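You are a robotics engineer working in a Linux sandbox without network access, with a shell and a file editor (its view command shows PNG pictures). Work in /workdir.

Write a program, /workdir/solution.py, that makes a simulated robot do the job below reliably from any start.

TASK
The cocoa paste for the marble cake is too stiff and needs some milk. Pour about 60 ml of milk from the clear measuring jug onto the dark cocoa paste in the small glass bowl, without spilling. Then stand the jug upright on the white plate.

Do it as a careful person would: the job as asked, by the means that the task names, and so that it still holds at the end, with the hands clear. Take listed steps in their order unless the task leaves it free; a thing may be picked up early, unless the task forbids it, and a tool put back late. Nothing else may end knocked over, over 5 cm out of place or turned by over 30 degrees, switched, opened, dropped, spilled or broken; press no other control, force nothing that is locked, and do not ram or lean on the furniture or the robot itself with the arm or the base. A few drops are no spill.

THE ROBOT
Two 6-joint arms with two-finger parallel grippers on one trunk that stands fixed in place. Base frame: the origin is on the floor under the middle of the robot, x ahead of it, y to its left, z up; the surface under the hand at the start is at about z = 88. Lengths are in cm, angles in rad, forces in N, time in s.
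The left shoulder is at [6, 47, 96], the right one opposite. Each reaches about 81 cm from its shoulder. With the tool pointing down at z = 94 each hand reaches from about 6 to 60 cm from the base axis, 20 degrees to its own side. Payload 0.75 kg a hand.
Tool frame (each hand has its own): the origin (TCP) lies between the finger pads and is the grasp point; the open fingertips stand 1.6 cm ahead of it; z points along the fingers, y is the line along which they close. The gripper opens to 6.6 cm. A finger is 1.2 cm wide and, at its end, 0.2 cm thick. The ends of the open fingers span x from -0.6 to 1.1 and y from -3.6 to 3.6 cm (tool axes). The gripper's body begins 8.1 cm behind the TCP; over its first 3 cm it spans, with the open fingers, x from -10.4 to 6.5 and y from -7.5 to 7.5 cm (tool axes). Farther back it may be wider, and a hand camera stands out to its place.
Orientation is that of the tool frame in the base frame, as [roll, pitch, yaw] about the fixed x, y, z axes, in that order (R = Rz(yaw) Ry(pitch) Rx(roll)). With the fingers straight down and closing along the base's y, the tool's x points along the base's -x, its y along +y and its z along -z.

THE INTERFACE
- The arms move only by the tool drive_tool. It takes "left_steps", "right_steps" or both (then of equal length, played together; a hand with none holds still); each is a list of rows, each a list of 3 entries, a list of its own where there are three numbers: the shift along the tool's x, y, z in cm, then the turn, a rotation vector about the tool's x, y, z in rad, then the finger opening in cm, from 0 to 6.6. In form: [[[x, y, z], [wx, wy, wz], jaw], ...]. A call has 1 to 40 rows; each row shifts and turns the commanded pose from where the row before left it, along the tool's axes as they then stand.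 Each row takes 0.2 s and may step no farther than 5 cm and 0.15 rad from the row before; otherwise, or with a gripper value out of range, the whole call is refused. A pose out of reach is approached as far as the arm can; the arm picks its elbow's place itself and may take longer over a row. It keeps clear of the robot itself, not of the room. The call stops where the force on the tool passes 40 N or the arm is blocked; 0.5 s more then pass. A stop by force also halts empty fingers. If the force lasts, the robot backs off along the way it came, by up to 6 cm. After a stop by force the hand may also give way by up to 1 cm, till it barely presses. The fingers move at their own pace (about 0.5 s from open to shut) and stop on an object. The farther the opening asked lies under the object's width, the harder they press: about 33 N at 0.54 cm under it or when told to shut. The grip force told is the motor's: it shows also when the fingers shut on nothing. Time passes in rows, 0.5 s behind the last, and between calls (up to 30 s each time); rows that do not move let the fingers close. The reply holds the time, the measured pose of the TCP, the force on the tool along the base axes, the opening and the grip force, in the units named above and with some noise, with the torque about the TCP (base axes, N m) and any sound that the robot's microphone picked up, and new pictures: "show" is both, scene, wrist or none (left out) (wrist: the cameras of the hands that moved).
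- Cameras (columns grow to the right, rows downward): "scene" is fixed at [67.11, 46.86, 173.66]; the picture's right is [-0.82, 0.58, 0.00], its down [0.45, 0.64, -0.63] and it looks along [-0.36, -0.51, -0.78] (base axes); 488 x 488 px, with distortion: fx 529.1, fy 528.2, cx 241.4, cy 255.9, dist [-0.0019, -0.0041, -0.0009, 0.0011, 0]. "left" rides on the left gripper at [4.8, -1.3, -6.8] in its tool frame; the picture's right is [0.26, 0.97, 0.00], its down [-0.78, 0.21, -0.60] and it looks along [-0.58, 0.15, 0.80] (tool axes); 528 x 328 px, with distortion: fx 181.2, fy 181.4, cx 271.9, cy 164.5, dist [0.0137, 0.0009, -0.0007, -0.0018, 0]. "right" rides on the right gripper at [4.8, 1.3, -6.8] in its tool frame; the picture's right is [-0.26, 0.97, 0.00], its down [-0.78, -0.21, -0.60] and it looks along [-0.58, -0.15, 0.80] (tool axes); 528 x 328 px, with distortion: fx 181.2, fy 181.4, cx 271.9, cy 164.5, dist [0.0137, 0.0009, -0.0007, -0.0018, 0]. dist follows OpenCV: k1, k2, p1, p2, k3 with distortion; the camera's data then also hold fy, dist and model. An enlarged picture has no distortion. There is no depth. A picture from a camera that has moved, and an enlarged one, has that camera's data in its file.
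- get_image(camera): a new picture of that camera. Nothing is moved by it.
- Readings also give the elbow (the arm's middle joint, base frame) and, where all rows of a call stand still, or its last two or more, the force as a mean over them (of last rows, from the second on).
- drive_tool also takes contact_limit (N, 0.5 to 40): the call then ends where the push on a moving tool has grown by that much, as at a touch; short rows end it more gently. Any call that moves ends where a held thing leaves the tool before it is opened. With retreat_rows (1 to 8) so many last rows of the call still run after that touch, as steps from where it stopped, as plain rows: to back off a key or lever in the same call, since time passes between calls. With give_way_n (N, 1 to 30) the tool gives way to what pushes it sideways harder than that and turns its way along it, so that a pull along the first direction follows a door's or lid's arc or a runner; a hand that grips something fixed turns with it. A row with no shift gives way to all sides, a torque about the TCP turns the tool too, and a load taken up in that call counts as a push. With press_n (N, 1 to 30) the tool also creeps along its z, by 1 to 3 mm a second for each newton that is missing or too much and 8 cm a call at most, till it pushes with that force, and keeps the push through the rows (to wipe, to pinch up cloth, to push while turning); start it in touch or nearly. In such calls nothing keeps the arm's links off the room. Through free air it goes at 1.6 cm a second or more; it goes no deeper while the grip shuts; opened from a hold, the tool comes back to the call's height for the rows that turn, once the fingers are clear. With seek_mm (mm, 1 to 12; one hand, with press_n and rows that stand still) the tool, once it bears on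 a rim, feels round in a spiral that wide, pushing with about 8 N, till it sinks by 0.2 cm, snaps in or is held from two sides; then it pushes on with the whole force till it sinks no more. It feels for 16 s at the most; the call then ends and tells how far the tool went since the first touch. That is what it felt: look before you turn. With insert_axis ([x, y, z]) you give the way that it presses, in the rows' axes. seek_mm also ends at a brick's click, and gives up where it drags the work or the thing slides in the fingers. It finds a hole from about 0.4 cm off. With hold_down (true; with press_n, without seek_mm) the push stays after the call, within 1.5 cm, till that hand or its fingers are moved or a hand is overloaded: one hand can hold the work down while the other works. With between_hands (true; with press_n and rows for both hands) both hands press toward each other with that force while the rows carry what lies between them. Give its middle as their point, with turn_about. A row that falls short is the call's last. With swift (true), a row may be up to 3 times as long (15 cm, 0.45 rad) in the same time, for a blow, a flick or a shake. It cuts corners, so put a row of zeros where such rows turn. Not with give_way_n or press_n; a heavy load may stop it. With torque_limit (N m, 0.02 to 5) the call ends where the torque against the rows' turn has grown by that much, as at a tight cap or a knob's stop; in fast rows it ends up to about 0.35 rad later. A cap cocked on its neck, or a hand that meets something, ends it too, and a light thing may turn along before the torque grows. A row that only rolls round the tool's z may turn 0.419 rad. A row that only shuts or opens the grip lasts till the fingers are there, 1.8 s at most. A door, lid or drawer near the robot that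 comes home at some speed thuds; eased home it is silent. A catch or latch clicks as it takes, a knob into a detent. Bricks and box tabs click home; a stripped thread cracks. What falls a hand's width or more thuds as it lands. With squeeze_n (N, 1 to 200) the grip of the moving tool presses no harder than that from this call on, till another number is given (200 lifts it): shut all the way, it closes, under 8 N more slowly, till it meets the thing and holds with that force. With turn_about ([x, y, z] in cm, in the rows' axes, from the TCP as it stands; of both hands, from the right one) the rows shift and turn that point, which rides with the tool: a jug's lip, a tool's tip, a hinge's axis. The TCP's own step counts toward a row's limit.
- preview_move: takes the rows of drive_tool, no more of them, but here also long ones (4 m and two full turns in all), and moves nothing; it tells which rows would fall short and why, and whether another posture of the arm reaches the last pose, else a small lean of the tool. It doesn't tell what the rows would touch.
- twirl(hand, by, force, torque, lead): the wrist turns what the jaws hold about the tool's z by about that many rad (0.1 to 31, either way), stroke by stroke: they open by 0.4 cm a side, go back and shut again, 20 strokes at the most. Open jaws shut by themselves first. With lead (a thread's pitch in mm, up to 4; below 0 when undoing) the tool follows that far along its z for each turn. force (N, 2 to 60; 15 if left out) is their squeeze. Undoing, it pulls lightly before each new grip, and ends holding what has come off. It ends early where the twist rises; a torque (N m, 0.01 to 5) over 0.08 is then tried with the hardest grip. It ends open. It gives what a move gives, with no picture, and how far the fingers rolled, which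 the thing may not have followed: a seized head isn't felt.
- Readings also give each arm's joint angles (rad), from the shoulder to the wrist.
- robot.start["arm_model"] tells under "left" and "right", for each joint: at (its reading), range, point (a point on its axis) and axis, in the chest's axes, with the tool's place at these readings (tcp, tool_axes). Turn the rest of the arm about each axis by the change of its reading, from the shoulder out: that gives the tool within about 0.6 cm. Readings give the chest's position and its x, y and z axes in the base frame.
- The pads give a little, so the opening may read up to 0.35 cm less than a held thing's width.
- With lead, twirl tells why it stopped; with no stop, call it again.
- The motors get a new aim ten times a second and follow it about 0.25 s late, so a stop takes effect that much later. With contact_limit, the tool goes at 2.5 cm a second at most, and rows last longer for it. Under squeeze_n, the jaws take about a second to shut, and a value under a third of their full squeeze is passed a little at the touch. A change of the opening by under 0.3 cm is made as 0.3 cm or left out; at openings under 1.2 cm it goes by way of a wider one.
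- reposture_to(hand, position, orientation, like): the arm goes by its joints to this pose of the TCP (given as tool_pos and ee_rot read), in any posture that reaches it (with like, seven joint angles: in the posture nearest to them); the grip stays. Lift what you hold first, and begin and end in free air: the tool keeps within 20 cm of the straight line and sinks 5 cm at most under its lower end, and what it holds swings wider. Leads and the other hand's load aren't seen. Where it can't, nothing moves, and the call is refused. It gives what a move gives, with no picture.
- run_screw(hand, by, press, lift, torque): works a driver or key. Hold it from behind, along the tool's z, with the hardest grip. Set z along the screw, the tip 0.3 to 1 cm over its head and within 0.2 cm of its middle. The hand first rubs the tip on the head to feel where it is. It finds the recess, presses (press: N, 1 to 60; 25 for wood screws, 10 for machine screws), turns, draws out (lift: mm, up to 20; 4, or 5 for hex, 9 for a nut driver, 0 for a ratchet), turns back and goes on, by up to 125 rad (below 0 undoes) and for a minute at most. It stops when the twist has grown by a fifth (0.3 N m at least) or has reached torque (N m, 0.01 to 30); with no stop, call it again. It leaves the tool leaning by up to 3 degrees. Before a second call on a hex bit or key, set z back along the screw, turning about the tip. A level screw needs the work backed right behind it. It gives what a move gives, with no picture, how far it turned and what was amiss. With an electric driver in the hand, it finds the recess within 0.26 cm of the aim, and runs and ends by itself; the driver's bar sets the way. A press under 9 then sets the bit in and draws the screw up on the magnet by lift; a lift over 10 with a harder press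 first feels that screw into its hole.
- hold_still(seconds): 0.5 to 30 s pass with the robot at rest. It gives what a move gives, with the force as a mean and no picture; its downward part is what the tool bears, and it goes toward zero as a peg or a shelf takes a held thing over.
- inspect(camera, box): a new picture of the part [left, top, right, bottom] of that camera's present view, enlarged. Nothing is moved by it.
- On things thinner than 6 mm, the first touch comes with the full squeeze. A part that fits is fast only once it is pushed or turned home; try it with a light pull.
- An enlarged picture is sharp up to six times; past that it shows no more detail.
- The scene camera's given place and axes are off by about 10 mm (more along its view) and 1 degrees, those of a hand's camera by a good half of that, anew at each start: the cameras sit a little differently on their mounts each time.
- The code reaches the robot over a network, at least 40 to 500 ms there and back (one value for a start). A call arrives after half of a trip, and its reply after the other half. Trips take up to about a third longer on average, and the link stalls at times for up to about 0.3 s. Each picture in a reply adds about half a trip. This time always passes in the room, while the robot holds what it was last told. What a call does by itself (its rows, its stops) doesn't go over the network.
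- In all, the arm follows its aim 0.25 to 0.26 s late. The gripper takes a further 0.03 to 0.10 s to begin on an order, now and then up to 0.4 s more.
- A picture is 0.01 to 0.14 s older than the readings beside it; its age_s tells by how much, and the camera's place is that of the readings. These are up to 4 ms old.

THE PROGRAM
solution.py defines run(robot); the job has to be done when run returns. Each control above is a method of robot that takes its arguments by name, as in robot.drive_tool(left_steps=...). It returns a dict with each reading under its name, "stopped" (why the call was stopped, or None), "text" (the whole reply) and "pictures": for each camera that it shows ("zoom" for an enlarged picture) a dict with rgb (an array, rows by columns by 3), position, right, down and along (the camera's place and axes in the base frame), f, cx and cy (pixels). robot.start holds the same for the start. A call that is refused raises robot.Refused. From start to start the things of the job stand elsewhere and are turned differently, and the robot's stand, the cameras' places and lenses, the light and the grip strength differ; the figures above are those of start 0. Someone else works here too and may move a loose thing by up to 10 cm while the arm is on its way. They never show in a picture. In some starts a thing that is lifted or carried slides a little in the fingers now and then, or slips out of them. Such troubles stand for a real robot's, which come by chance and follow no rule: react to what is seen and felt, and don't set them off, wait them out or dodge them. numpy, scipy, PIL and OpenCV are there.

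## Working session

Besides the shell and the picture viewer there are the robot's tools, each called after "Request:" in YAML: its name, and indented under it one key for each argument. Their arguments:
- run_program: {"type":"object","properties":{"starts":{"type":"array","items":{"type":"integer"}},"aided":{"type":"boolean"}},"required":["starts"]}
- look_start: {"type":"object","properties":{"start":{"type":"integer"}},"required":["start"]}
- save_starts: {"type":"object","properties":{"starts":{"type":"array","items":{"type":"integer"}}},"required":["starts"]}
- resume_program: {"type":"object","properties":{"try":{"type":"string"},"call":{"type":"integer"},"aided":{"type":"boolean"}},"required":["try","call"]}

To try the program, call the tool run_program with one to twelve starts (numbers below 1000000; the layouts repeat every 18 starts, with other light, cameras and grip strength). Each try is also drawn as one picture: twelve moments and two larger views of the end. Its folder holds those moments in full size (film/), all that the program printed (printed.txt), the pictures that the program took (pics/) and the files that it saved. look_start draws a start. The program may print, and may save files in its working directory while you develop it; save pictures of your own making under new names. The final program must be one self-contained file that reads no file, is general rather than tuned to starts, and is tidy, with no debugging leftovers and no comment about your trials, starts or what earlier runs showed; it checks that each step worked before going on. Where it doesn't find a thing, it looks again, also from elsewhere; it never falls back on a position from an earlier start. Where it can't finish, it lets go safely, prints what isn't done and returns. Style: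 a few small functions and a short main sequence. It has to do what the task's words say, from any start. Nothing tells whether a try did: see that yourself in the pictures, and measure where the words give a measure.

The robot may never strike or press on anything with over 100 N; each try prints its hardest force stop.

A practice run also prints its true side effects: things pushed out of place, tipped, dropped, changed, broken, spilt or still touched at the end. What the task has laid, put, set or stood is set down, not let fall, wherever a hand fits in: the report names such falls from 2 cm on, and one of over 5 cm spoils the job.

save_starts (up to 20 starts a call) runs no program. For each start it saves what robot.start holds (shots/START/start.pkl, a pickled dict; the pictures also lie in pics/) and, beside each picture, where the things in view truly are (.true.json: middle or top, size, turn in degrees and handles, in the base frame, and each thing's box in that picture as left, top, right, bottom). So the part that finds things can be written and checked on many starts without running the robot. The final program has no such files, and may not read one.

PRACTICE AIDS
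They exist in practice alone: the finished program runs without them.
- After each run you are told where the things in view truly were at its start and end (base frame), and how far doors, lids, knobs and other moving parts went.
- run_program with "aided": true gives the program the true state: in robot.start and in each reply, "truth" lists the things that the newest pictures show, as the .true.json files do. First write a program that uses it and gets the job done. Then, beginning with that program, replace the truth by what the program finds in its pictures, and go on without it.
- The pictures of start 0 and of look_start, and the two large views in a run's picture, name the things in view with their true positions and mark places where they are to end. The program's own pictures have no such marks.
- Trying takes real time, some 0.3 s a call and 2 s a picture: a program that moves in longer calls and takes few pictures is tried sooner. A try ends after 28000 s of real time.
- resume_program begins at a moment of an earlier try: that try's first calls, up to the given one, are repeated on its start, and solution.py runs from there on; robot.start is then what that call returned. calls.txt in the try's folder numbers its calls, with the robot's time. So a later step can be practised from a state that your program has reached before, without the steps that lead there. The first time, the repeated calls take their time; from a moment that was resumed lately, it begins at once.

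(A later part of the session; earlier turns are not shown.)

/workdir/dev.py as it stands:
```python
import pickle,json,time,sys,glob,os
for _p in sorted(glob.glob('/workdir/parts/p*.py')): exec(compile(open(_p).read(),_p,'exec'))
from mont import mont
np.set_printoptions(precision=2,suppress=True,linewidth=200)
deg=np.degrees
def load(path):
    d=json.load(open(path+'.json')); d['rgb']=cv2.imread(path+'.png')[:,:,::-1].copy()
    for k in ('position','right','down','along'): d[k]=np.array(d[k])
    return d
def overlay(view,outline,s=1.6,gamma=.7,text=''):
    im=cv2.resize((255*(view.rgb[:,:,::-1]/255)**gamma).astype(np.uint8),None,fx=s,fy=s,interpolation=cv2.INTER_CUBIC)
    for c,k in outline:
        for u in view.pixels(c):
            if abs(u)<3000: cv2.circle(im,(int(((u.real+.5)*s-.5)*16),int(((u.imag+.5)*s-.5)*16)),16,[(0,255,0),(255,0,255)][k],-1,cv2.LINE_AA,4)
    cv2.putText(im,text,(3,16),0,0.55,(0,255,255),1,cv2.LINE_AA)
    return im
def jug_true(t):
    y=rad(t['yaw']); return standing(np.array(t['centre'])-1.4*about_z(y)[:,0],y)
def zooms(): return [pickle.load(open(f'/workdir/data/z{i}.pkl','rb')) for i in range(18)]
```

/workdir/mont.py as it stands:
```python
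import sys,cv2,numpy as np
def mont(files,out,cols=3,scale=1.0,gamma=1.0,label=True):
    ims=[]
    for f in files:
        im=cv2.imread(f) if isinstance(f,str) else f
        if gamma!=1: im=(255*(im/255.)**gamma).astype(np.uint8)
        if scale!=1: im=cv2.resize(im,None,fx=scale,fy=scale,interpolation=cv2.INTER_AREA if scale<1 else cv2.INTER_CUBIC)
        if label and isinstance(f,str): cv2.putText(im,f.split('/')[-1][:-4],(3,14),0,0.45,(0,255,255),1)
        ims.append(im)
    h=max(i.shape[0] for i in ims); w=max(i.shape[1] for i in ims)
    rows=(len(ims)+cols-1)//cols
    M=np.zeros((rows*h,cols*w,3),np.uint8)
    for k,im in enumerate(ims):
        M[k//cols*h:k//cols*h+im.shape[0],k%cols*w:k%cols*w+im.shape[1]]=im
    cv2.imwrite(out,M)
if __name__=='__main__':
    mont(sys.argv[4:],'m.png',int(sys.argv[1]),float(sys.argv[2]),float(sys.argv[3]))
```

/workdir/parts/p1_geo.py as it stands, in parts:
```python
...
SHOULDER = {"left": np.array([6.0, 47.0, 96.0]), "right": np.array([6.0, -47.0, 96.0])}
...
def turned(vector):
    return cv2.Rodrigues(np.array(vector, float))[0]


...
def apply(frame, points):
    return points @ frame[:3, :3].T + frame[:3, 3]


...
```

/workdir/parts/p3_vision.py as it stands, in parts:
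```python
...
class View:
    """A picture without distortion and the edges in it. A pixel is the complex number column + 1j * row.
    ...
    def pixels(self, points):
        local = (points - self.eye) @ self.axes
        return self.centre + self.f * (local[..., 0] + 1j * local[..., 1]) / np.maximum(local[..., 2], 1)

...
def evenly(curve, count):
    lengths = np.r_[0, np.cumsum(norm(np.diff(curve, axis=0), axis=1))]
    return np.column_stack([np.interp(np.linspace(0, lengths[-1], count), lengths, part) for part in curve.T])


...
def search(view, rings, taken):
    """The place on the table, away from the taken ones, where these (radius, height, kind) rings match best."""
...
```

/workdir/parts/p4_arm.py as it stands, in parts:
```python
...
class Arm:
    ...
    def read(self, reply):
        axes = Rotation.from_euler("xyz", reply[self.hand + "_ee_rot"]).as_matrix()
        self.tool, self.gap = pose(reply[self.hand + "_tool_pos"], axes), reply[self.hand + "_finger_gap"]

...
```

Request:
run_program:
  starts: [0,1,2,3,4,5,6,7,8,9,10,11]
  aided: true

```text
start 0: the program ran to its end; ended at 20 s after 11 calls; force stops 0; side effects: none; picture: runs/012_start0/film.png
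truly, at the start (base frame, cm): measuring jug middle [39.1, 23.6, 95.2], turned 83.0 degrees; small glass bowl middle [46.6, -14.2, 92.5], turned -17.0 degrees; side plate middle [64.0, 16.0, 89.0], turned -90.0 degrees; oven glove middle [35.7, -76.9, 89.4], turned -86.0 degrees; whisk middle [53.5, 36.0, 90.7], turned -87.0 degrees; pastry brush middle [63.0, -44.5, 88.6], turned -2.0 degrees
truly, at the end (base frame, cm): measuring jug middle [39.1, 23.6, 95.2], turned 83.0 degrees; small glass bowl middle [46.6, -14.2, 92.5], turned -17.0 degrees; side plate middle [64.0, 16.0, 89.0], turned -90.0 degrees; oven glove middle [35.7, -76.9, 89.4], turned -86.0 degrees; kitchen scale tare button middle [41.6, 74.2, 89.9], slid to -0.0 (shut 0.0, open 0.2); kitchen scale middle [50.0, 80.0, 88.9], turned -88.0 degrees
truly, parts that move: kitchen scale tare button slides from 0 (shut) to 2 (open) mm: -0 at the start, -0 to -0 on the way, -0 at the end
left [ 0.03        0.58103466 -1.15      ] [ 1.06786037 -0.48878818  1.87034014 -0.04337626  0.65946031  0.02715094]
right [ 0.16       -0.39103466 -0.82      ] [-1.05723041 -0.49316124  1.8668997   0.02682221  0.65912292 -0.01613237]

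start 1: the program ran to its end; ended at 19 s after 11 calls; force stops 0; side effects: none; picture: runs/012_start1/film.png
truly, at the start (base frame, cm): measuring jug middle [39.9, 2.5, 95.2], turned 78.0 degrees; small glass bowl middle [35.6, -20.4, 92.5], turned -79.0 degrees; side plate middle [64.0, 6.0, 89.0], turned -90.0 degrees; kitchen scale tare button middle [41.6, 64.2, 89.9], slid to -0.0 (shut 0.0, open 0.2); whisk middle [53.5, 26.0, 90.7], turned -87.0 degrees; kitchen scale middle [50.0, 70.0, 88.9], turned -88.0 degrees
truly, at the end (base frame, cm): measuring jug middle [39.9, 2.5, 95.2], turned 78.0 degrees; small glass bowl middle [35.6, -20.4, 92.5], turned -79.0 degrees; side plate middle [64.0, 6.0, 89.0], turned -90.0 degrees; oven glove middle [35.7, -86.9, 89.4], turned -86.0 degrees; kitchen scale tare button middle [41.6, 64.2, 89.9], slid to -0.0 (shut 0.0, open 0.2); kitchen scale middle [50.0, 70.0, 88.9], turned -88.0 degrees
truly, parts that move: kitchen scale tare button slides from 0 (shut) to 2 (open) mm: -0 at the start, -0 to -0 on the way, -0 at the end
left [ 0.14        0.53103466 -0.82      ] [ 1.06049014 -0.48911304  1.8633997  -0.03001603  0.65973508  0.02412154]
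right [ 0.14       -0.72103466 -1.32      ] [-1.06643537 -0.48051252  1.86482315  0.04090721  0.6656503  -0.02472069]

start 2: the program ran to its end; ended at 19 s after 11 calls; force stops 0; side effects: none; picture: runs/012_start2/film.png
truly, at the start (base frame, cm): measuring jug middle [36.5, -5.5, 95.2], turned -176.0 degrees; small glass bowl middle [51.4, -30.8, 92.5], turned -74.0 degrees; side plate middle [64.0, 1.0, 89.0], turned -90.0 degrees; kitchen scale tare button middle [41.6, 59.2, 89.9], slid to -0.0 (shut 0.0, open 0.2); kitchen scale middle [50.0, 65.0, 88.9], turned -88.0 degrees; whisk middle [53.5, 21.0, 90.7], turned -87.0 degrees
truly, at the end (base frame, cm): measuring jug middle [36.5, -5.5, 95.2], turned -176.0 degrees; small glass bowl middle [51.4, -30.8, 92.5], turned -74.0 degrees; side plate middle [64.0, 1.0, 89.0], turned -90.0 degrees; oven glove middle [35.6, -91.9, 89.4], turned -86.0 degrees; kitchen scale tare button middle [41.6, 59.2, 89.9], slid to -0.0 (shut 0.0, open 0.2); kitchen scale middle [50.0, 65.0, 88.9], turned -88.0 degrees
truly, parts that move: kitchen scale tare button slides from 0 (shut) to 2 (open) mm: -0 at the start, -0 to -0 on the way, -0 at the end
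left [ 0.25        0.48103466 -0.82      ] [ 1.05342276 -0.49001124  1.86588414 -0.01772577  0.65490155  0.00820264]
right [ 0.08       -0.69103466 -1.23      ] [-1.0682192  -0.48531954  1.87051169  0.04395284  0.65599996 -0.03240002]

start 3: the program ran to its end; ended at 18 s after 11 calls; force stops 0; side effects: none; picture: runs/012_start3/film.png
truly, at the start (base frame, cm): measuring jug middle [36.0, -6.7, 95.2], turned -3.0 degrees; small glass bowl middle [49.5, -28.8, 92.5], turned -111.0 degrees; side plate middle [64.0, 1.0, 89.0], turned -90.0 degrees; kitchen scale tare button middle [41.6, 59.2, 89.9], slid to -0.0 (shut 0.0, open 0.2); kitchen scale middle [50.0, 65.0, 88.9], turned -88.0 degrees; whisk middle [53.5, 21.0, 90.7], turned -87.0 degrees
truly, at the end (base frame, cm): measuring jug middle [36.0, -6.7, 95.2], turned -3.0 degrees; small glass bowl middle [49.5, -28.8, 92.5], turned -111.0 degrees; side plate middle [64.0, 1.0, 89.0], turned -90.0 degrees; kitchen scale tare button middle [41.6, 59.2, 89.9], slid to -0.0 (shut 0.0, open 0.2)
truly, parts that move: kitchen scale tare button slides from 0 (shut) to 2 (open) mm: -0 at the start, -0 to -0 on the way, -0 at the end
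left [ 0.1         0.32103466 -0.74      ] [ 1.05521739 -0.49634878  1.86754486 -0.01904897  0.65966159  0.01310753]
right [ 0.23       -0.60103466 -1.22      ] [-1.05883764 -0.48551291  1.87038462  0.02856904  0.65582009 -0.01186861]

start 4: the program ran to its end; ended at 19 s after 11 calls; force stops 0; side effects: none; picture: runs/012_start4/film.png
truly, at the start (base frame, cm): measuring jug middle [36.0, 18.0, 95.2], turned 84.0 degrees; small glass bowl middle [38.8, -5.3, 92.5], turned -178.0 degrees; side plate middle [64.0, 6.0, 89.0], turned -90.0 degrees; whisk middle [53.5, 26.0, 90.7], turned -87.0 degrees; loaf tin middle [65.5, -44.5, 91.5], turned 2.0 degrees; pastry brush middle [63.0, -54.5, 88.6], turned -2.0 degrees
truly, at the end (base frame, cm): measuring jug middle [36.0, 18.0, 95.2], turned 84.0 degrees; small glass bowl middle [38.8, -5.3, 92.5], turned -178.0 degrees; side plate middle [64.0, 6.0, 89.0], turned -90.0 degrees; kitchen scale tare button middle [41.6, 64.2, 89.9], slid to -0.0 (shut 0.0, open 0.2); kitchen scale middle [50.0, 70.0, 88.9], turned -88.0 degrees
truly, parts that move: kitchen scale tare button slides from 0 (shut) to 2 (open) mm: -0 at the start, -0 to -0 on the way, -0 at the end
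left [ 0.23        0.78103466 -1.27      ] [ 1.06573257 -0.47822916  1.86321856 -0.0429239   0.66217573  0.03116975]
right [ 0.27       -0.43103466 -0.74      ] [-1.05537916 -0.48936019  1.86092243  0.02710946  0.66229137 -0.01591579]

start 5: the program ran to its end; ended at 23 s after 11 calls; force stops 0; side effects: none; picture: runs/012_start5/film.png
truly, at the start (base frame, cm): measuring jug middle [37.3, 11.7, 95.2], turned -173.0 degrees; small glass bowl middle [44.0, -9.8, 92.5], turned -45.0 degrees; side plate middle [69.0, 11.0, 89.0], turned -90.0 degrees
truly, at the end (base frame, cm): measuring jug middle [37.3, 11.7, 95.2], turned -173.0 degrees; small glass bowl middle [44.0, -9.8, 92.5], turned -45.0 degrees; side plate middle [69.0, 11.0, 89.0], turned -90.0 degrees; oven glove middle [40.6, -81.9, 89.4], turned -86.0 degrees; kitchen scale tare button middle [46.6, 69.2, 89.9], slid to -0.0 (shut 0.0, open 0.2); kitchen scale middle [55.0, 75.0, 88.9], turned -88.0 degrees
truly, parts that move: kitchen scale tare button slides from 0 (shut) to 2 (open) mm: -0 at the start, -0 to -0 on the way, -0 at the end
left [ 0.04        0.80103466 -1.42      ] [ 1.07679648 -0.48077072  1.86912213 -0.06355361  0.66120615  0.04520766]
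right [ 0.15       -0.96103466 -1.54      ] [-1.07222457 -0.4756332   1.86998698  0.05123954  0.65394229 -0.0368319 ]

start 6: the program ran to its end; ended at 25 s after 11 calls; force stops 0; side effects: none; picture: runs/012_start6/film.png
truly, at the start (base frame, cm): measuring jug middle [37.2, 6.9, 95.2], turned -75.0 degrees; small glass bowl middle [38.1, -19.5, 92.5], turned 71.0 degrees; side plate middle [64.0, 6.0, 89.0], turned -90.0 degrees; whisk middle [53.5, 26.0, 90.7], turned -87.0 degrees
truly, at the end (base frame, cm): measuring jug middle [37.2, 6.9, 95.2], turned -75.0 degrees; small glass bowl middle [38.1, -19.5, 92.5], turned 71.0 degrees; side plate middle [64.0, 6.0, 89.0], turned -90.0 degrees; oven glove middle [35.6, -86.9, 89.4], turned -86.0 degrees; kitchen scale tare button middle [41.6, 64.2, 89.9], slid to -0.0 (shut 0.0, open 0.2); kitchen scale middle [50.0, 70.0, 88.9], turned -88.0 degrees
truly, parts that move: kitchen scale tare button slides from 0 (shut) to 2 (open) mm: -0 at the start, -0 to -0 on the way, -0 at the end
left [ 0.1         0.84103466 -1.4       ] [ 1.07159182 -0.47819249  1.86587172 -0.04976956  0.66257412  0.03509448]
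right [ 0.23       -0.76103466 -1.35      ] [-1.06387663 -0.48092499  1.87029053  0.03827681  0.65361692 -0.02460101]

start 7: the program ran to its end; ended at 21 s after 11 calls; force stops 0; side effects: none; picture: runs/012_start7/film.png
truly, at the start (base frame, cm): measuring jug middle [31.4, 13.4, 95.2], turned -176.0 degrees; small glass bowl middle [43.4, -16.3, 92.5], turned -173.0 degrees; side plate middle [64.0, 6.0, 89.0], turned -90.0 degrees; whisk middle [53.5, 26.0, 90.7], turned -87.0 degrees
truly, at the end (base frame, cm): measuring jug middle [31.4, 13.4, 95.2], turned -176.0 degrees; small glass bowl middle [43.4, -16.3, 92.5], turned -173.0 degrees; side plate middle [64.0, 6.0, 89.0], turned -90.0 degrees; oven glove middle [35.6, -86.9, 89.4], turned -86.0 degrees; kitchen scale tare button middle [41.6, 64.2, 89.9], slid to -0.0 (shut 0.0, open 0.2); kitchen scale middle [50.0, 70.0, 88.9], turned -88.0 degrees
truly, parts that move: kitchen scale tare button slides from 0 (shut) to 2 (open) mm: -0 at the start, -0 to -0 on the way, -0 at the end
left [ 0.07        0.89103466 -1.37      ] [ 1.07322797 -0.47783076  1.86572271 -0.05097881  0.66052882  0.04010168]
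right [ 0.13       -0.85103466 -1.27      ] [-1.07149787 -0.47866661  1.86482372  0.05145436  0.65913245 -0.0365296 ]

start 8: the program ran to its end; ended at 25 s after 11 calls; force stops 0; side effects: none; picture: runs/012_start8/film.png
truly, at the start (base frame, cm): measuring jug middle [38.6, 16.0, 95.2], turned 110.0 degrees; small glass bowl middle [34.4, -10.6, 92.5], turned 127.0 degrees; side plate middle [64.0, 11.0, 89.0], turned -90.0 degrees; whisk middle [53.5, 31.0, 90.7], turned -87.0 degrees
truly, at the end (base frame, cm): measuring jug middle [38.6, 16.0, 95.2], turned 110.0 degrees; small glass bowl middle [34.4, -10.6, 92.5], turned 127.0 degrees; side plate middle [64.0, 11.0, 89.0], turned -90.0 degrees; oven glove middle [35.6, -81.9, 89.4], turned -86.0 degrees; kitchen scale tare button middle [41.6, 69.2, 89.9], slid to -0.0 (shut 0.0, open 0.2); kitchen scale middle [50.0, 75.0, 88.9], turned -88.0 degrees
truly, parts that move: kitchen scale tare button slides from 0 (shut) to 2 (open) mm: -0 at the start, -0 to -0 on the way, -0 at the end
left [ 0.25        0.76103466 -1.37      ] [ 1.06498472 -0.47789647  1.86462011 -0.04271143  0.66334681  0.02830166]
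right [ 0.08       -0.80103466 -1.45      ] [-1.07245751 -0.4811256   1.87146961  0.05300775  0.65699756 -0.03825234]

start 9: the program ran to its end; ended at 21 s after 11 calls; force stops 0; side effects: none; picture: runs/012_start9/film.png
truly, at the start (base frame, cm): measuring jug middle [44.3, 11.1, 95.2], turned 92.0 degrees; small glass bowl middle [42.7, -14.7, 92.5], turned -102.0 degrees; side plate middle [64.0, 16.0, 89.0], turned -90.0 degrees; oven glove middle [35.7, -76.9, 89.4], turned -86.0 degrees; pastry brush middle [63.0, -44.5, 88.6], turned -2.0 degrees
truly, at the end (base frame, cm): measuring jug middle [44.3, 11.1, 95.2], turned 92.0 degrees; small glass bowl middle [42.7, -14.7, 92.5], turned -102.0 degrees; side plate middle [64.0, 16.0, 89.0], turned -90.0 degrees; oven glove middle [35.7, -76.9, 89.4], turned -86.0 degrees; kitchen scale tare button middle [41.6, 74.2, 89.9], slid to -0.0 (shut 0.0, open 0.2); kitchen scale middle [50.0, 80.0, 88.9], turned -88.0 degrees
truly, parts that move: kitchen scale tare button slides from 0 (shut) to 2 (open) mm: -0 at the start, -0 to -0 on the way, -0 at the end
left [ 0.24        0.79103466 -1.33      ] [ 1.06817949 -0.47896346  1.86708156 -0.05130413  0.65714366  0.03587012]
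right [ 0.34       -0.53103466 -0.82      ] [-1.05573237 -0.4842961   1.85759162  0.0290748   0.66469029 -0.02204848]

start 10: the program ran to its end; ended at 25 s after 11 calls; force stops 0; side effects: none; picture: runs/012_start10/film.png
truly, at the start (base frame, cm): measuring jug middle [33.7, 11.8, 95.2], turned -97.0 degrees; small glass bowl middle [32.7, -21.1, 92.5], turned -81.0 degrees; side plate middle [64.0, 6.0, 89.0], turned -90.0 degrees; whisk middle [53.5, 26.0, 90.7], turned -87.0 degrees
truly, at the end (base frame, cm): measuring jug middle [33.7, 11.8, 95.2], turned -97.0 degrees; small glass bowl middle [32.7, -21.1, 92.5], turned -81.0 degrees; side plate middle [64.0, 6.0, 89.0], turned -90.0 degrees; oven glove middle [35.6, -86.9, 89.4], turned -86.0 degrees; kitchen scale tare button middle [41.6, 64.2, 89.9], slid to -0.0 (shut 0.0, open 0.2); kitchen scale middle [50.0, 70.0, 88.9], turned -88.0 degrees
truly, parts that move: kitchen scale tare button slides from 0 (shut) to 2 (open) mm: -0 at the start, -0 to -0 on the way, -0 at the end
left [ 0.3         0.72103466 -1.49      ] [ 1.06111871 -0.48017147  1.87211075 -0.03604899  0.65494963  0.02103226]
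right [ 0.11       -0.79103466 -1.48      ] [-1.06895138 -0.48194162  1.87423327  0.04466919  0.65283115 -0.030626  ]

start 11: the program ran to its end; ended at 20 s after 11 calls; force stops 0; side effects: none; picture: runs/012_start11/film.png
truly, at the start (base frame, cm): measuring jug middle [40.3, 14.3, 95.2], turned -98.0 degrees; small glass bowl middle [40.2, -6.8, 92.5], turned -172.0 degrees; side plate middle [64.0, 11.0, 89.0], turned -90.0 degrees; whisk middle [53.5, 31.0, 90.7], turned -87.0 degrees; oven glove middle [35.7, -81.9, 89.4], turned -86.0 degrees; pastry brush middle [63.0, -49.5, 88.6], turned -2.0 degrees; loaf tin middle [65.5, -39.5, 91.5], turned 2.0 degrees
truly, at the end (base frame, cm): measuring jug middle [40.3, 14.3, 95.2], turned -98.0 degrees; small glass bowl middle [40.2, -6.8, 92.5], turned -172.0 degrees; side plate middle [64.0, 11.0, 89.0], turned -90.0 degrees; oven glove middle [35.7, -81.9, 89.4], turned -86.0 degrees; kitchen scale tare button middle [41.6, 69.2, 89.9], slid to -0.0 (shut 0.0, open 0.2); kitchen scale middle [50.0, 75.0, 88.9], turned -88.0 degrees
truly, parts that move: kitchen scale tare button slides from 0 (shut) to 2 (open) mm: -0 at the start, -0 to -0 on the way, -0 at the end
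left [ 0.15        0.78103466 -1.27      ] [ 1.06979301 -0.48151849  1.86864904 -0.05049016  0.65514305  0.03604818]
right [ 0.21       -0.46103466 -0.97      ] [-1.05679617 -0.49054945  1.86895498  0.02629581  0.65644522 -0.01554421]
```

```bash
cd /workdir
python3 - <<'EOF'
from dev import *
out=[]
for i in range(12):
    L=pickle.load(open(f'runs/012_start{i}/log.pkl','rb'))
    for h in SHOULDER: out.append(L[h,3.6]['pic']['rgb'][:,:,::-1].copy())
mont(out,'m.png',4,0.85,.7)
EOF
```

```text
(no output)
```

View /workdir/m.png

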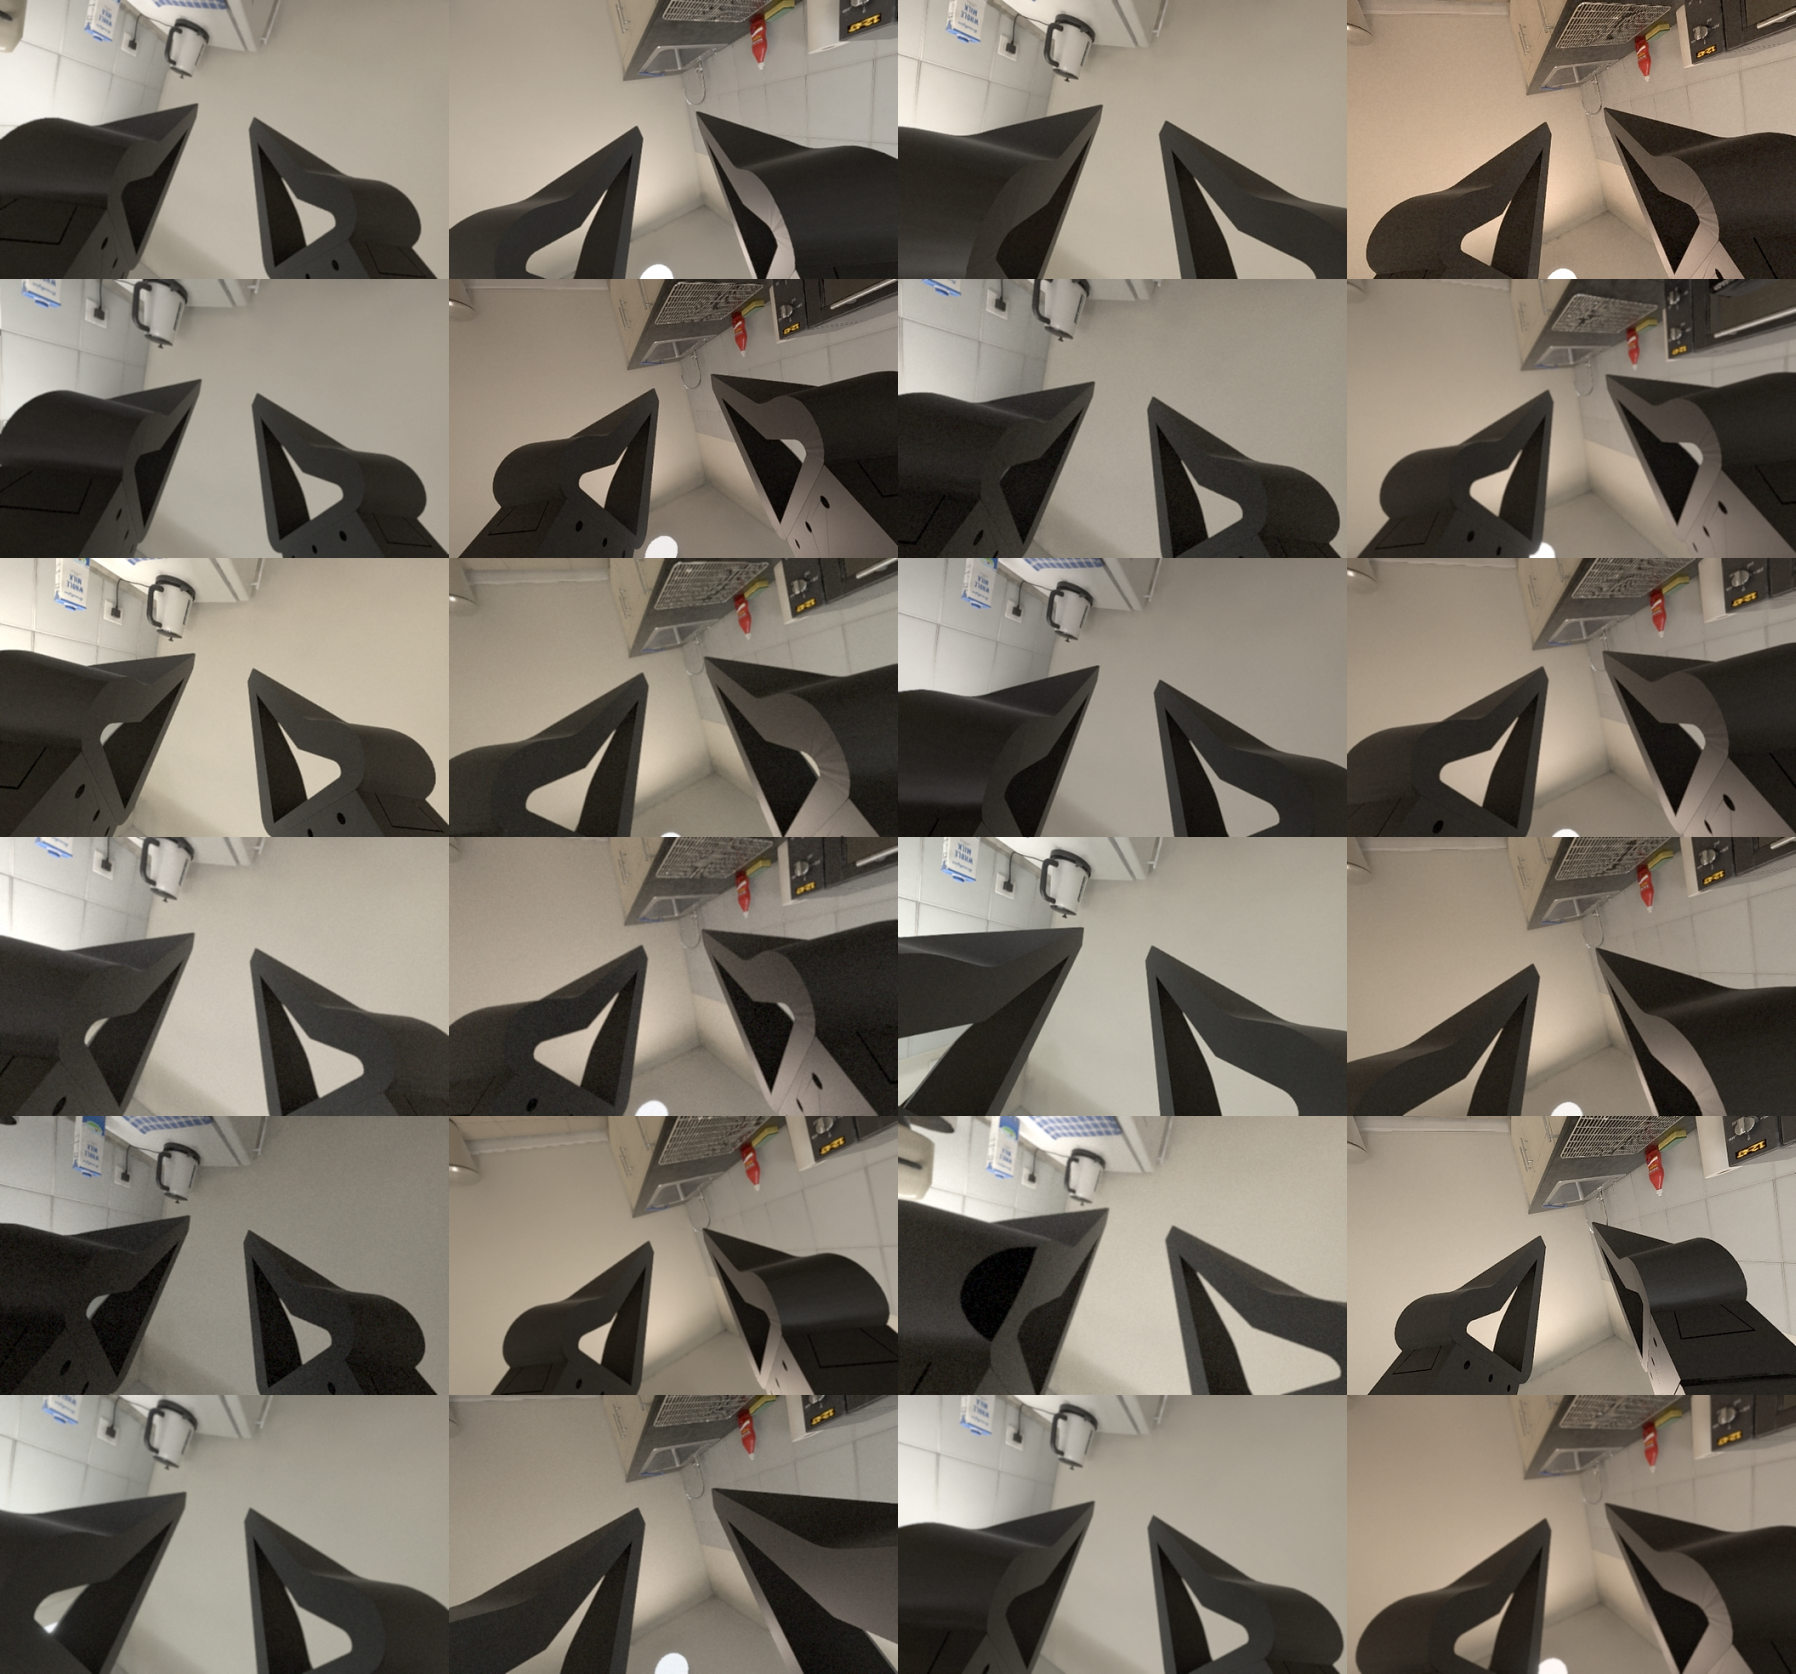

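```bash
cd /workdir && cat > cal2.py <<'EOF'
from dev import *
from scipy.optimize import least_squares
items=[]
for i in range(12):
    L=pickle.load(open(f'runs/012_start{i}/log.pkl','rb'))
    for h in SHOULDER:
        for g in (3.6,1.8):
            d=L[h,g]; v=View(d['pic']); v.eye=apply(inv(d['tool']),v.eye); v.axes=d['tool'][:3,:3].T@v.axes
            grey=v.rgb.mean(2); th=0.55*np.median(grey[150:200,255:285]) ; m=(cv2.GaussianBlur(grey,(0,0),.7)<th).astype(np.uint8); m[:95]=0
            cs=sorted(cv2.findContours(m,cv2.RETR_EXTERNAL,cv2.CHAIN_APPROX_NONE)[0],key=cv2.contourArea)[-2:]
            F=[]
            for c in sorted(cs,key=lambda c:c[:,0,0].mean()):
                c=c[:,0]; z=c[:,0]+1j*c[:,1]; sg=-1 if c[:,0].mean()<270 else 1
                k=np.argmin(c[:,1]+sg*0.6*c[:,0]); z=np.roll(z,-k)
                if sg==1: z=np.r_[z[:1],z[:0:-1]]
                F.append((sg,z[0],z[8:60:4],z[-20:-110:-6]))
            items.append((i*2+(h=='right'),v,d['gap'],F))
def geo(s,sg,gap):
    P=np.array([[s[3],s[4],-1.5],[s[0],s[1],s[2]],[s[5],0,1.6],[s[6],0,-3]]); return (P+[0,gap/2,0])*[1,sg,1]
def res(p):
    s=p[:7]; M=p[7:].reshape(-1,6); R=[(M/[.5,.5,.7,.01,.01,.01]).ravel(),[(s[2]-1.6)/.01,(s[0]-s[5]-1.2)/.1,(s[0]+s[5])/.1]]
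    for k,v,gap,F in items:
        for sg,tip,outer,inner in F:
            u=v.pixels((geo(s,sg,gap)-v.eye-M[k,:3])@turned(M[k,3:])+v.eye)
            R+=[[(u[1]-tip).real*.5,(u[1]-tip).imag*.5],((outer-u[0])/(u[1]-u[0])*abs(u[1]-u[0])).imag,((inner-u[2])/(u[3]-u[2])*abs(u[3]-u[2])).imag]
    return np.concatenate(R)
r=least_squares(res,np.r_[.6,.2,1.6,1.9,1.3,-.6,-1.8,np.zeros(24*6)],loss='soft_l1',max_nfev=30)
print(r.x[:7],np.median(abs(r.fun[150:])),np.percentile(abs(r.fun[150:]),90)); M=r.x[7:].reshape(-1,6); print(M[:,:3],M.mean(0),M[:,:3].std(0),deg(M[:,3:].std(0)))
pickle.dump(M,open('data/mounts.pkl','wb'))
EOF
python3 cal2.py
```

```text
[ 0.58  0.07  1.59  1.4   1.24 -0.2  -1.17] 1.4277694849522158 7.338272109432666
[[-0.    0.01  0.02]
 [ 0.01  0.01  0.03]
 [-0.01 -0.    0.03]
 [ 0.01 -0.01  0.03]
 [-0.02  0.01  0.02]
 [-0.04 -0.03  0.01]
 [-0.01  0.02  0.02]
 [-0.04 -0.02  0.01]
 [-0.04  0.02  0.01]
 [-0.04 -0.02  0.01]
 [ 0.    0.    0.03]
 [-0.05 -0.02  0.  ]
 [-0.04  0.02  0.01]
 [-0.05 -0.02  0.  ]
 [-0.06  0.03  0.01]
 [ 0.   -0.    0.03]
 [-0.02  0.03  0.02]
 [ 0.02 -0.01  0.03]
 [-0.05  0.    0.01]
 [ 0.   -0.    0.02]
 [-0.03  0.03  0.02]
 [-0.05 -0.02  0.01]
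 [-0.    0.01  0.03]
 [ 0.01 -0.01  0.03]] [-0.02  0.    0.02 -0.   -0.03  0.  ] [0.02 0.02 0.01] [1.97 2.56 1.61]
```

```bash
cd /workdir && python3 - <<'EOF'
s=open('cal2.py').read()
s=s.replace("r=least_squares(res,np.r_[.6,.2,1.6,1.9,1.3,-.6,-1.8,np.zeros(24*6)],loss='soft_l1',max_nfev=30)","sc=np.r_[np.ones(7),np.tile([1,1,1,.03,.03,.03],24)]\nr=least_squares(res,np.r_[.6,.2,1.6,1.9,1.3,-.6,-1.8,np.zeros(24*6)],x_scale=sc,max_nfev=25)\nprint(r.x[:7],r.cost)\nr=least_squares(res,r.x,x_scale=sc,loss='soft_l1',max_nfev=25)")
s+='''
out=[]
for k,v,gap,F in items[:24:3]:
    v.eye=v.eye+M[k,:3]; v.axes=turned(M[k,3:])@v.axes
    im=overlay(v,[(evenly(geo(r.x,sg,gap),60),1) for sg in (1,-1)],1.2)
    for sg,tip,o,i in F:
        for u in [tip,*o,*i]: cv2.circle(im,(int(u.real*1.2),int(u.imag*1.2)),1,(0,255,0),-1)
    out.append(im)
mont(out,'m.png',3)
'''
open('cal2.py','w').write(s)
EOF
python3 cal2.py
```

```text
[ 0.55  0.03  1.6   1.36  0.98 -0.38 -0.54] 4549.145892118864
[ 0.57  0.04  1.6   1.36  1.02 -0.31 -0.6 ] 0.560471481518327 3.4070728765846603
[[ 0.02  0.57 -0.39]
 [-0.07 -0.23  0.32]
 [-0.44  0.33  0.56]
 [ 0.06 -0.58 -0.1 ]
 [-0.04  0.54 -0.52]
 [-0.29 -0.83 -0.7 ]
 [-0.14  0.64 -0.23]
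 [-0.44 -0.79 -0.31]
 [-0.39  0.73 -0.43]
 [-0.53 -0.64  0.11]
 [-0.14  0.46  0.15]
 [-0.7  -0.64 -0.15]
 [-0.52  0.66 -0.05]
 [-0.65 -0.6  -0.29]
 [-0.87  0.9   0.53]
 [-0.21 -0.43  0.56]
 [-0.19  0.81 -0.28]
 [ 0.4  -0.59 -0.59]
 [-0.8   0.14  0.31]
 [ 0.29 -0.35 -0.92]
 [-0.51  0.85  0.38]
 [-1.19 -0.6   1.33]
 [-0.06  0.64 -0.01]
 [-0.07 -0.59  0.12]] [-0.31  0.02 -0.03 -0.   -0.    0.  ] [0.37 0.62 0.49] [2.25 0.58 1.52]
```

View /workdir/m.png

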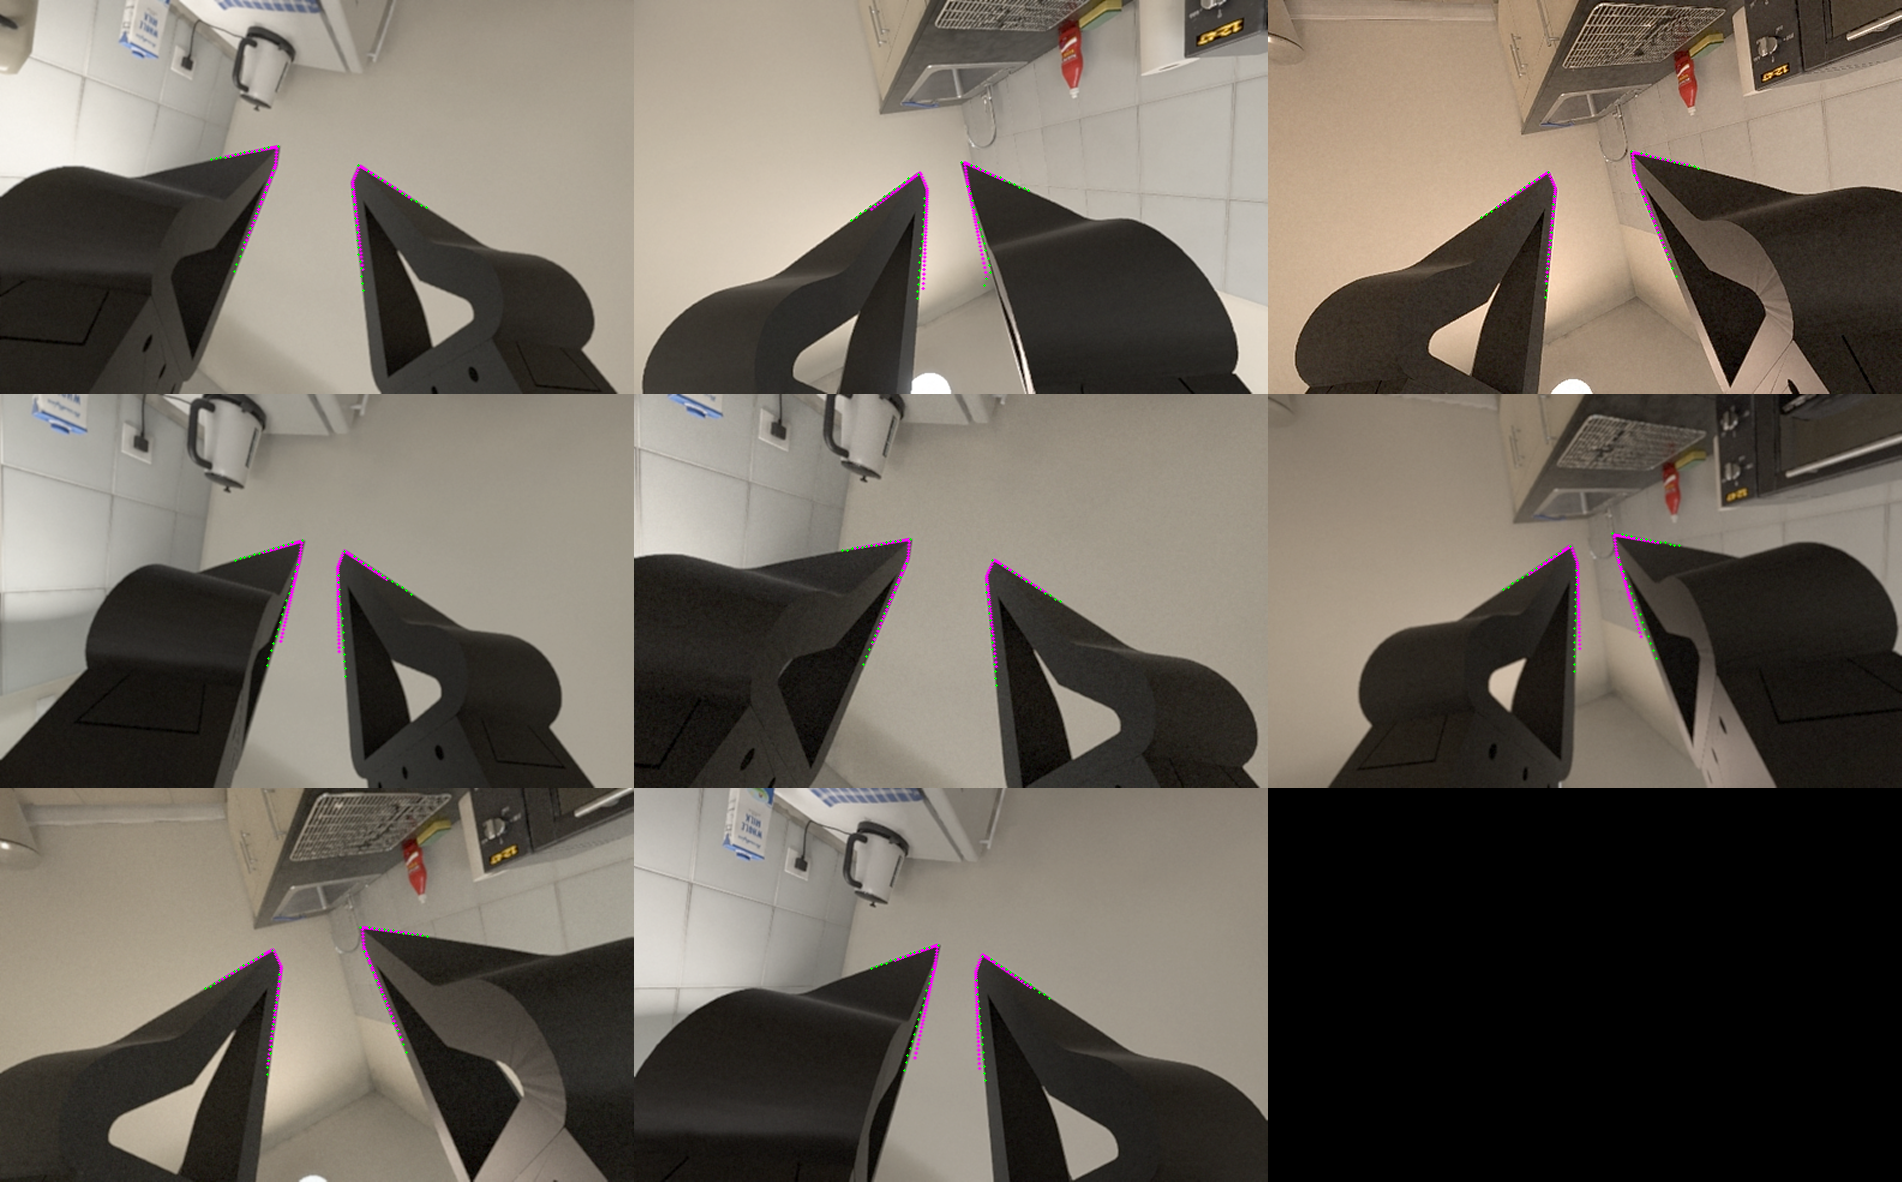

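```bash
cd /workdir && python3 - <<'EOF'
s=open('cal2.py').read()
s=s.replace("[s[5],0,1.6],[s[6],0,-3]","[s[5],s[7],1.6],[s[6],s[8],-3]").replace("p[:7]","p[:9]").replace("p[7:]","p[9:]").replace("x[:7]","x[:9]").replace("x[7:]","x[9:]").replace("np.ones(7)","np.ones(9)").replace("-1.8,np.zeros","-1.8,0,.3,np.zeros")
s=s.replace("(M/[.5,.5,.7,.01,.01,.01]).ravel()","(M/[.3,.3,.4,.004,.004,.004]).ravel()")
s=s.replace("M.mean(0),","M[::2].mean(0),M[1::2].mean(0),")
open('cal2.py','w').write(s)
EOF
python3 cal2.py
```

```text
[ 0.6   0.1   1.61  1.21  1.51 -0.32 -1.84  0.04  0.46] 435.25888848678517
[ 0.59  0.1   1.6   1.21  1.5  -0.29 -1.86  0.04  0.47] 0.26664871559707914 0.6197304771553882
[[ 0.22  0.02 -0.67]
 [ 0.07  0.48  0.13]
 [-0.4  -0.37  0.4 ]
 [ 0.29 -0.08 -0.37]
 [ 0.06 -0.08 -0.85]
 [-0.13 -0.65 -1.12]
 [ 0.03  0.13 -0.48]
 [-0.33 -0.49 -0.62]
 [-0.28  0.34 -0.77]
 [-0.45 -0.18 -0.1 ]
 [-0.01 -0.24  0.01]
 [-0.67 -0.25 -0.46]
 [-0.45  0.25 -0.29]
 [-0.66 -0.14 -0.57]
 [-0.85  0.68  0.35]
 [-0.11  0.27  0.46]
 [-0.    0.53 -0.57]
 [ 0.73 -0.01 -0.88]
 [-0.93 -0.61  0.13]
 [ 0.5   0.39 -1.37]
 [-0.4   0.63  0.17]
 [-1.21 -0.3   1.2 ]
 [ 0.13  0.11 -0.21]
 [ 0.17 -0.15 -0.07]] [-0.24  0.12 -0.23 -0.    0.   -0.  ] [-0.15 -0.09 -0.31 -0.   -0.    0.  ] [0.45 0.37 0.56] [0.19 0.11 0.22]
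```

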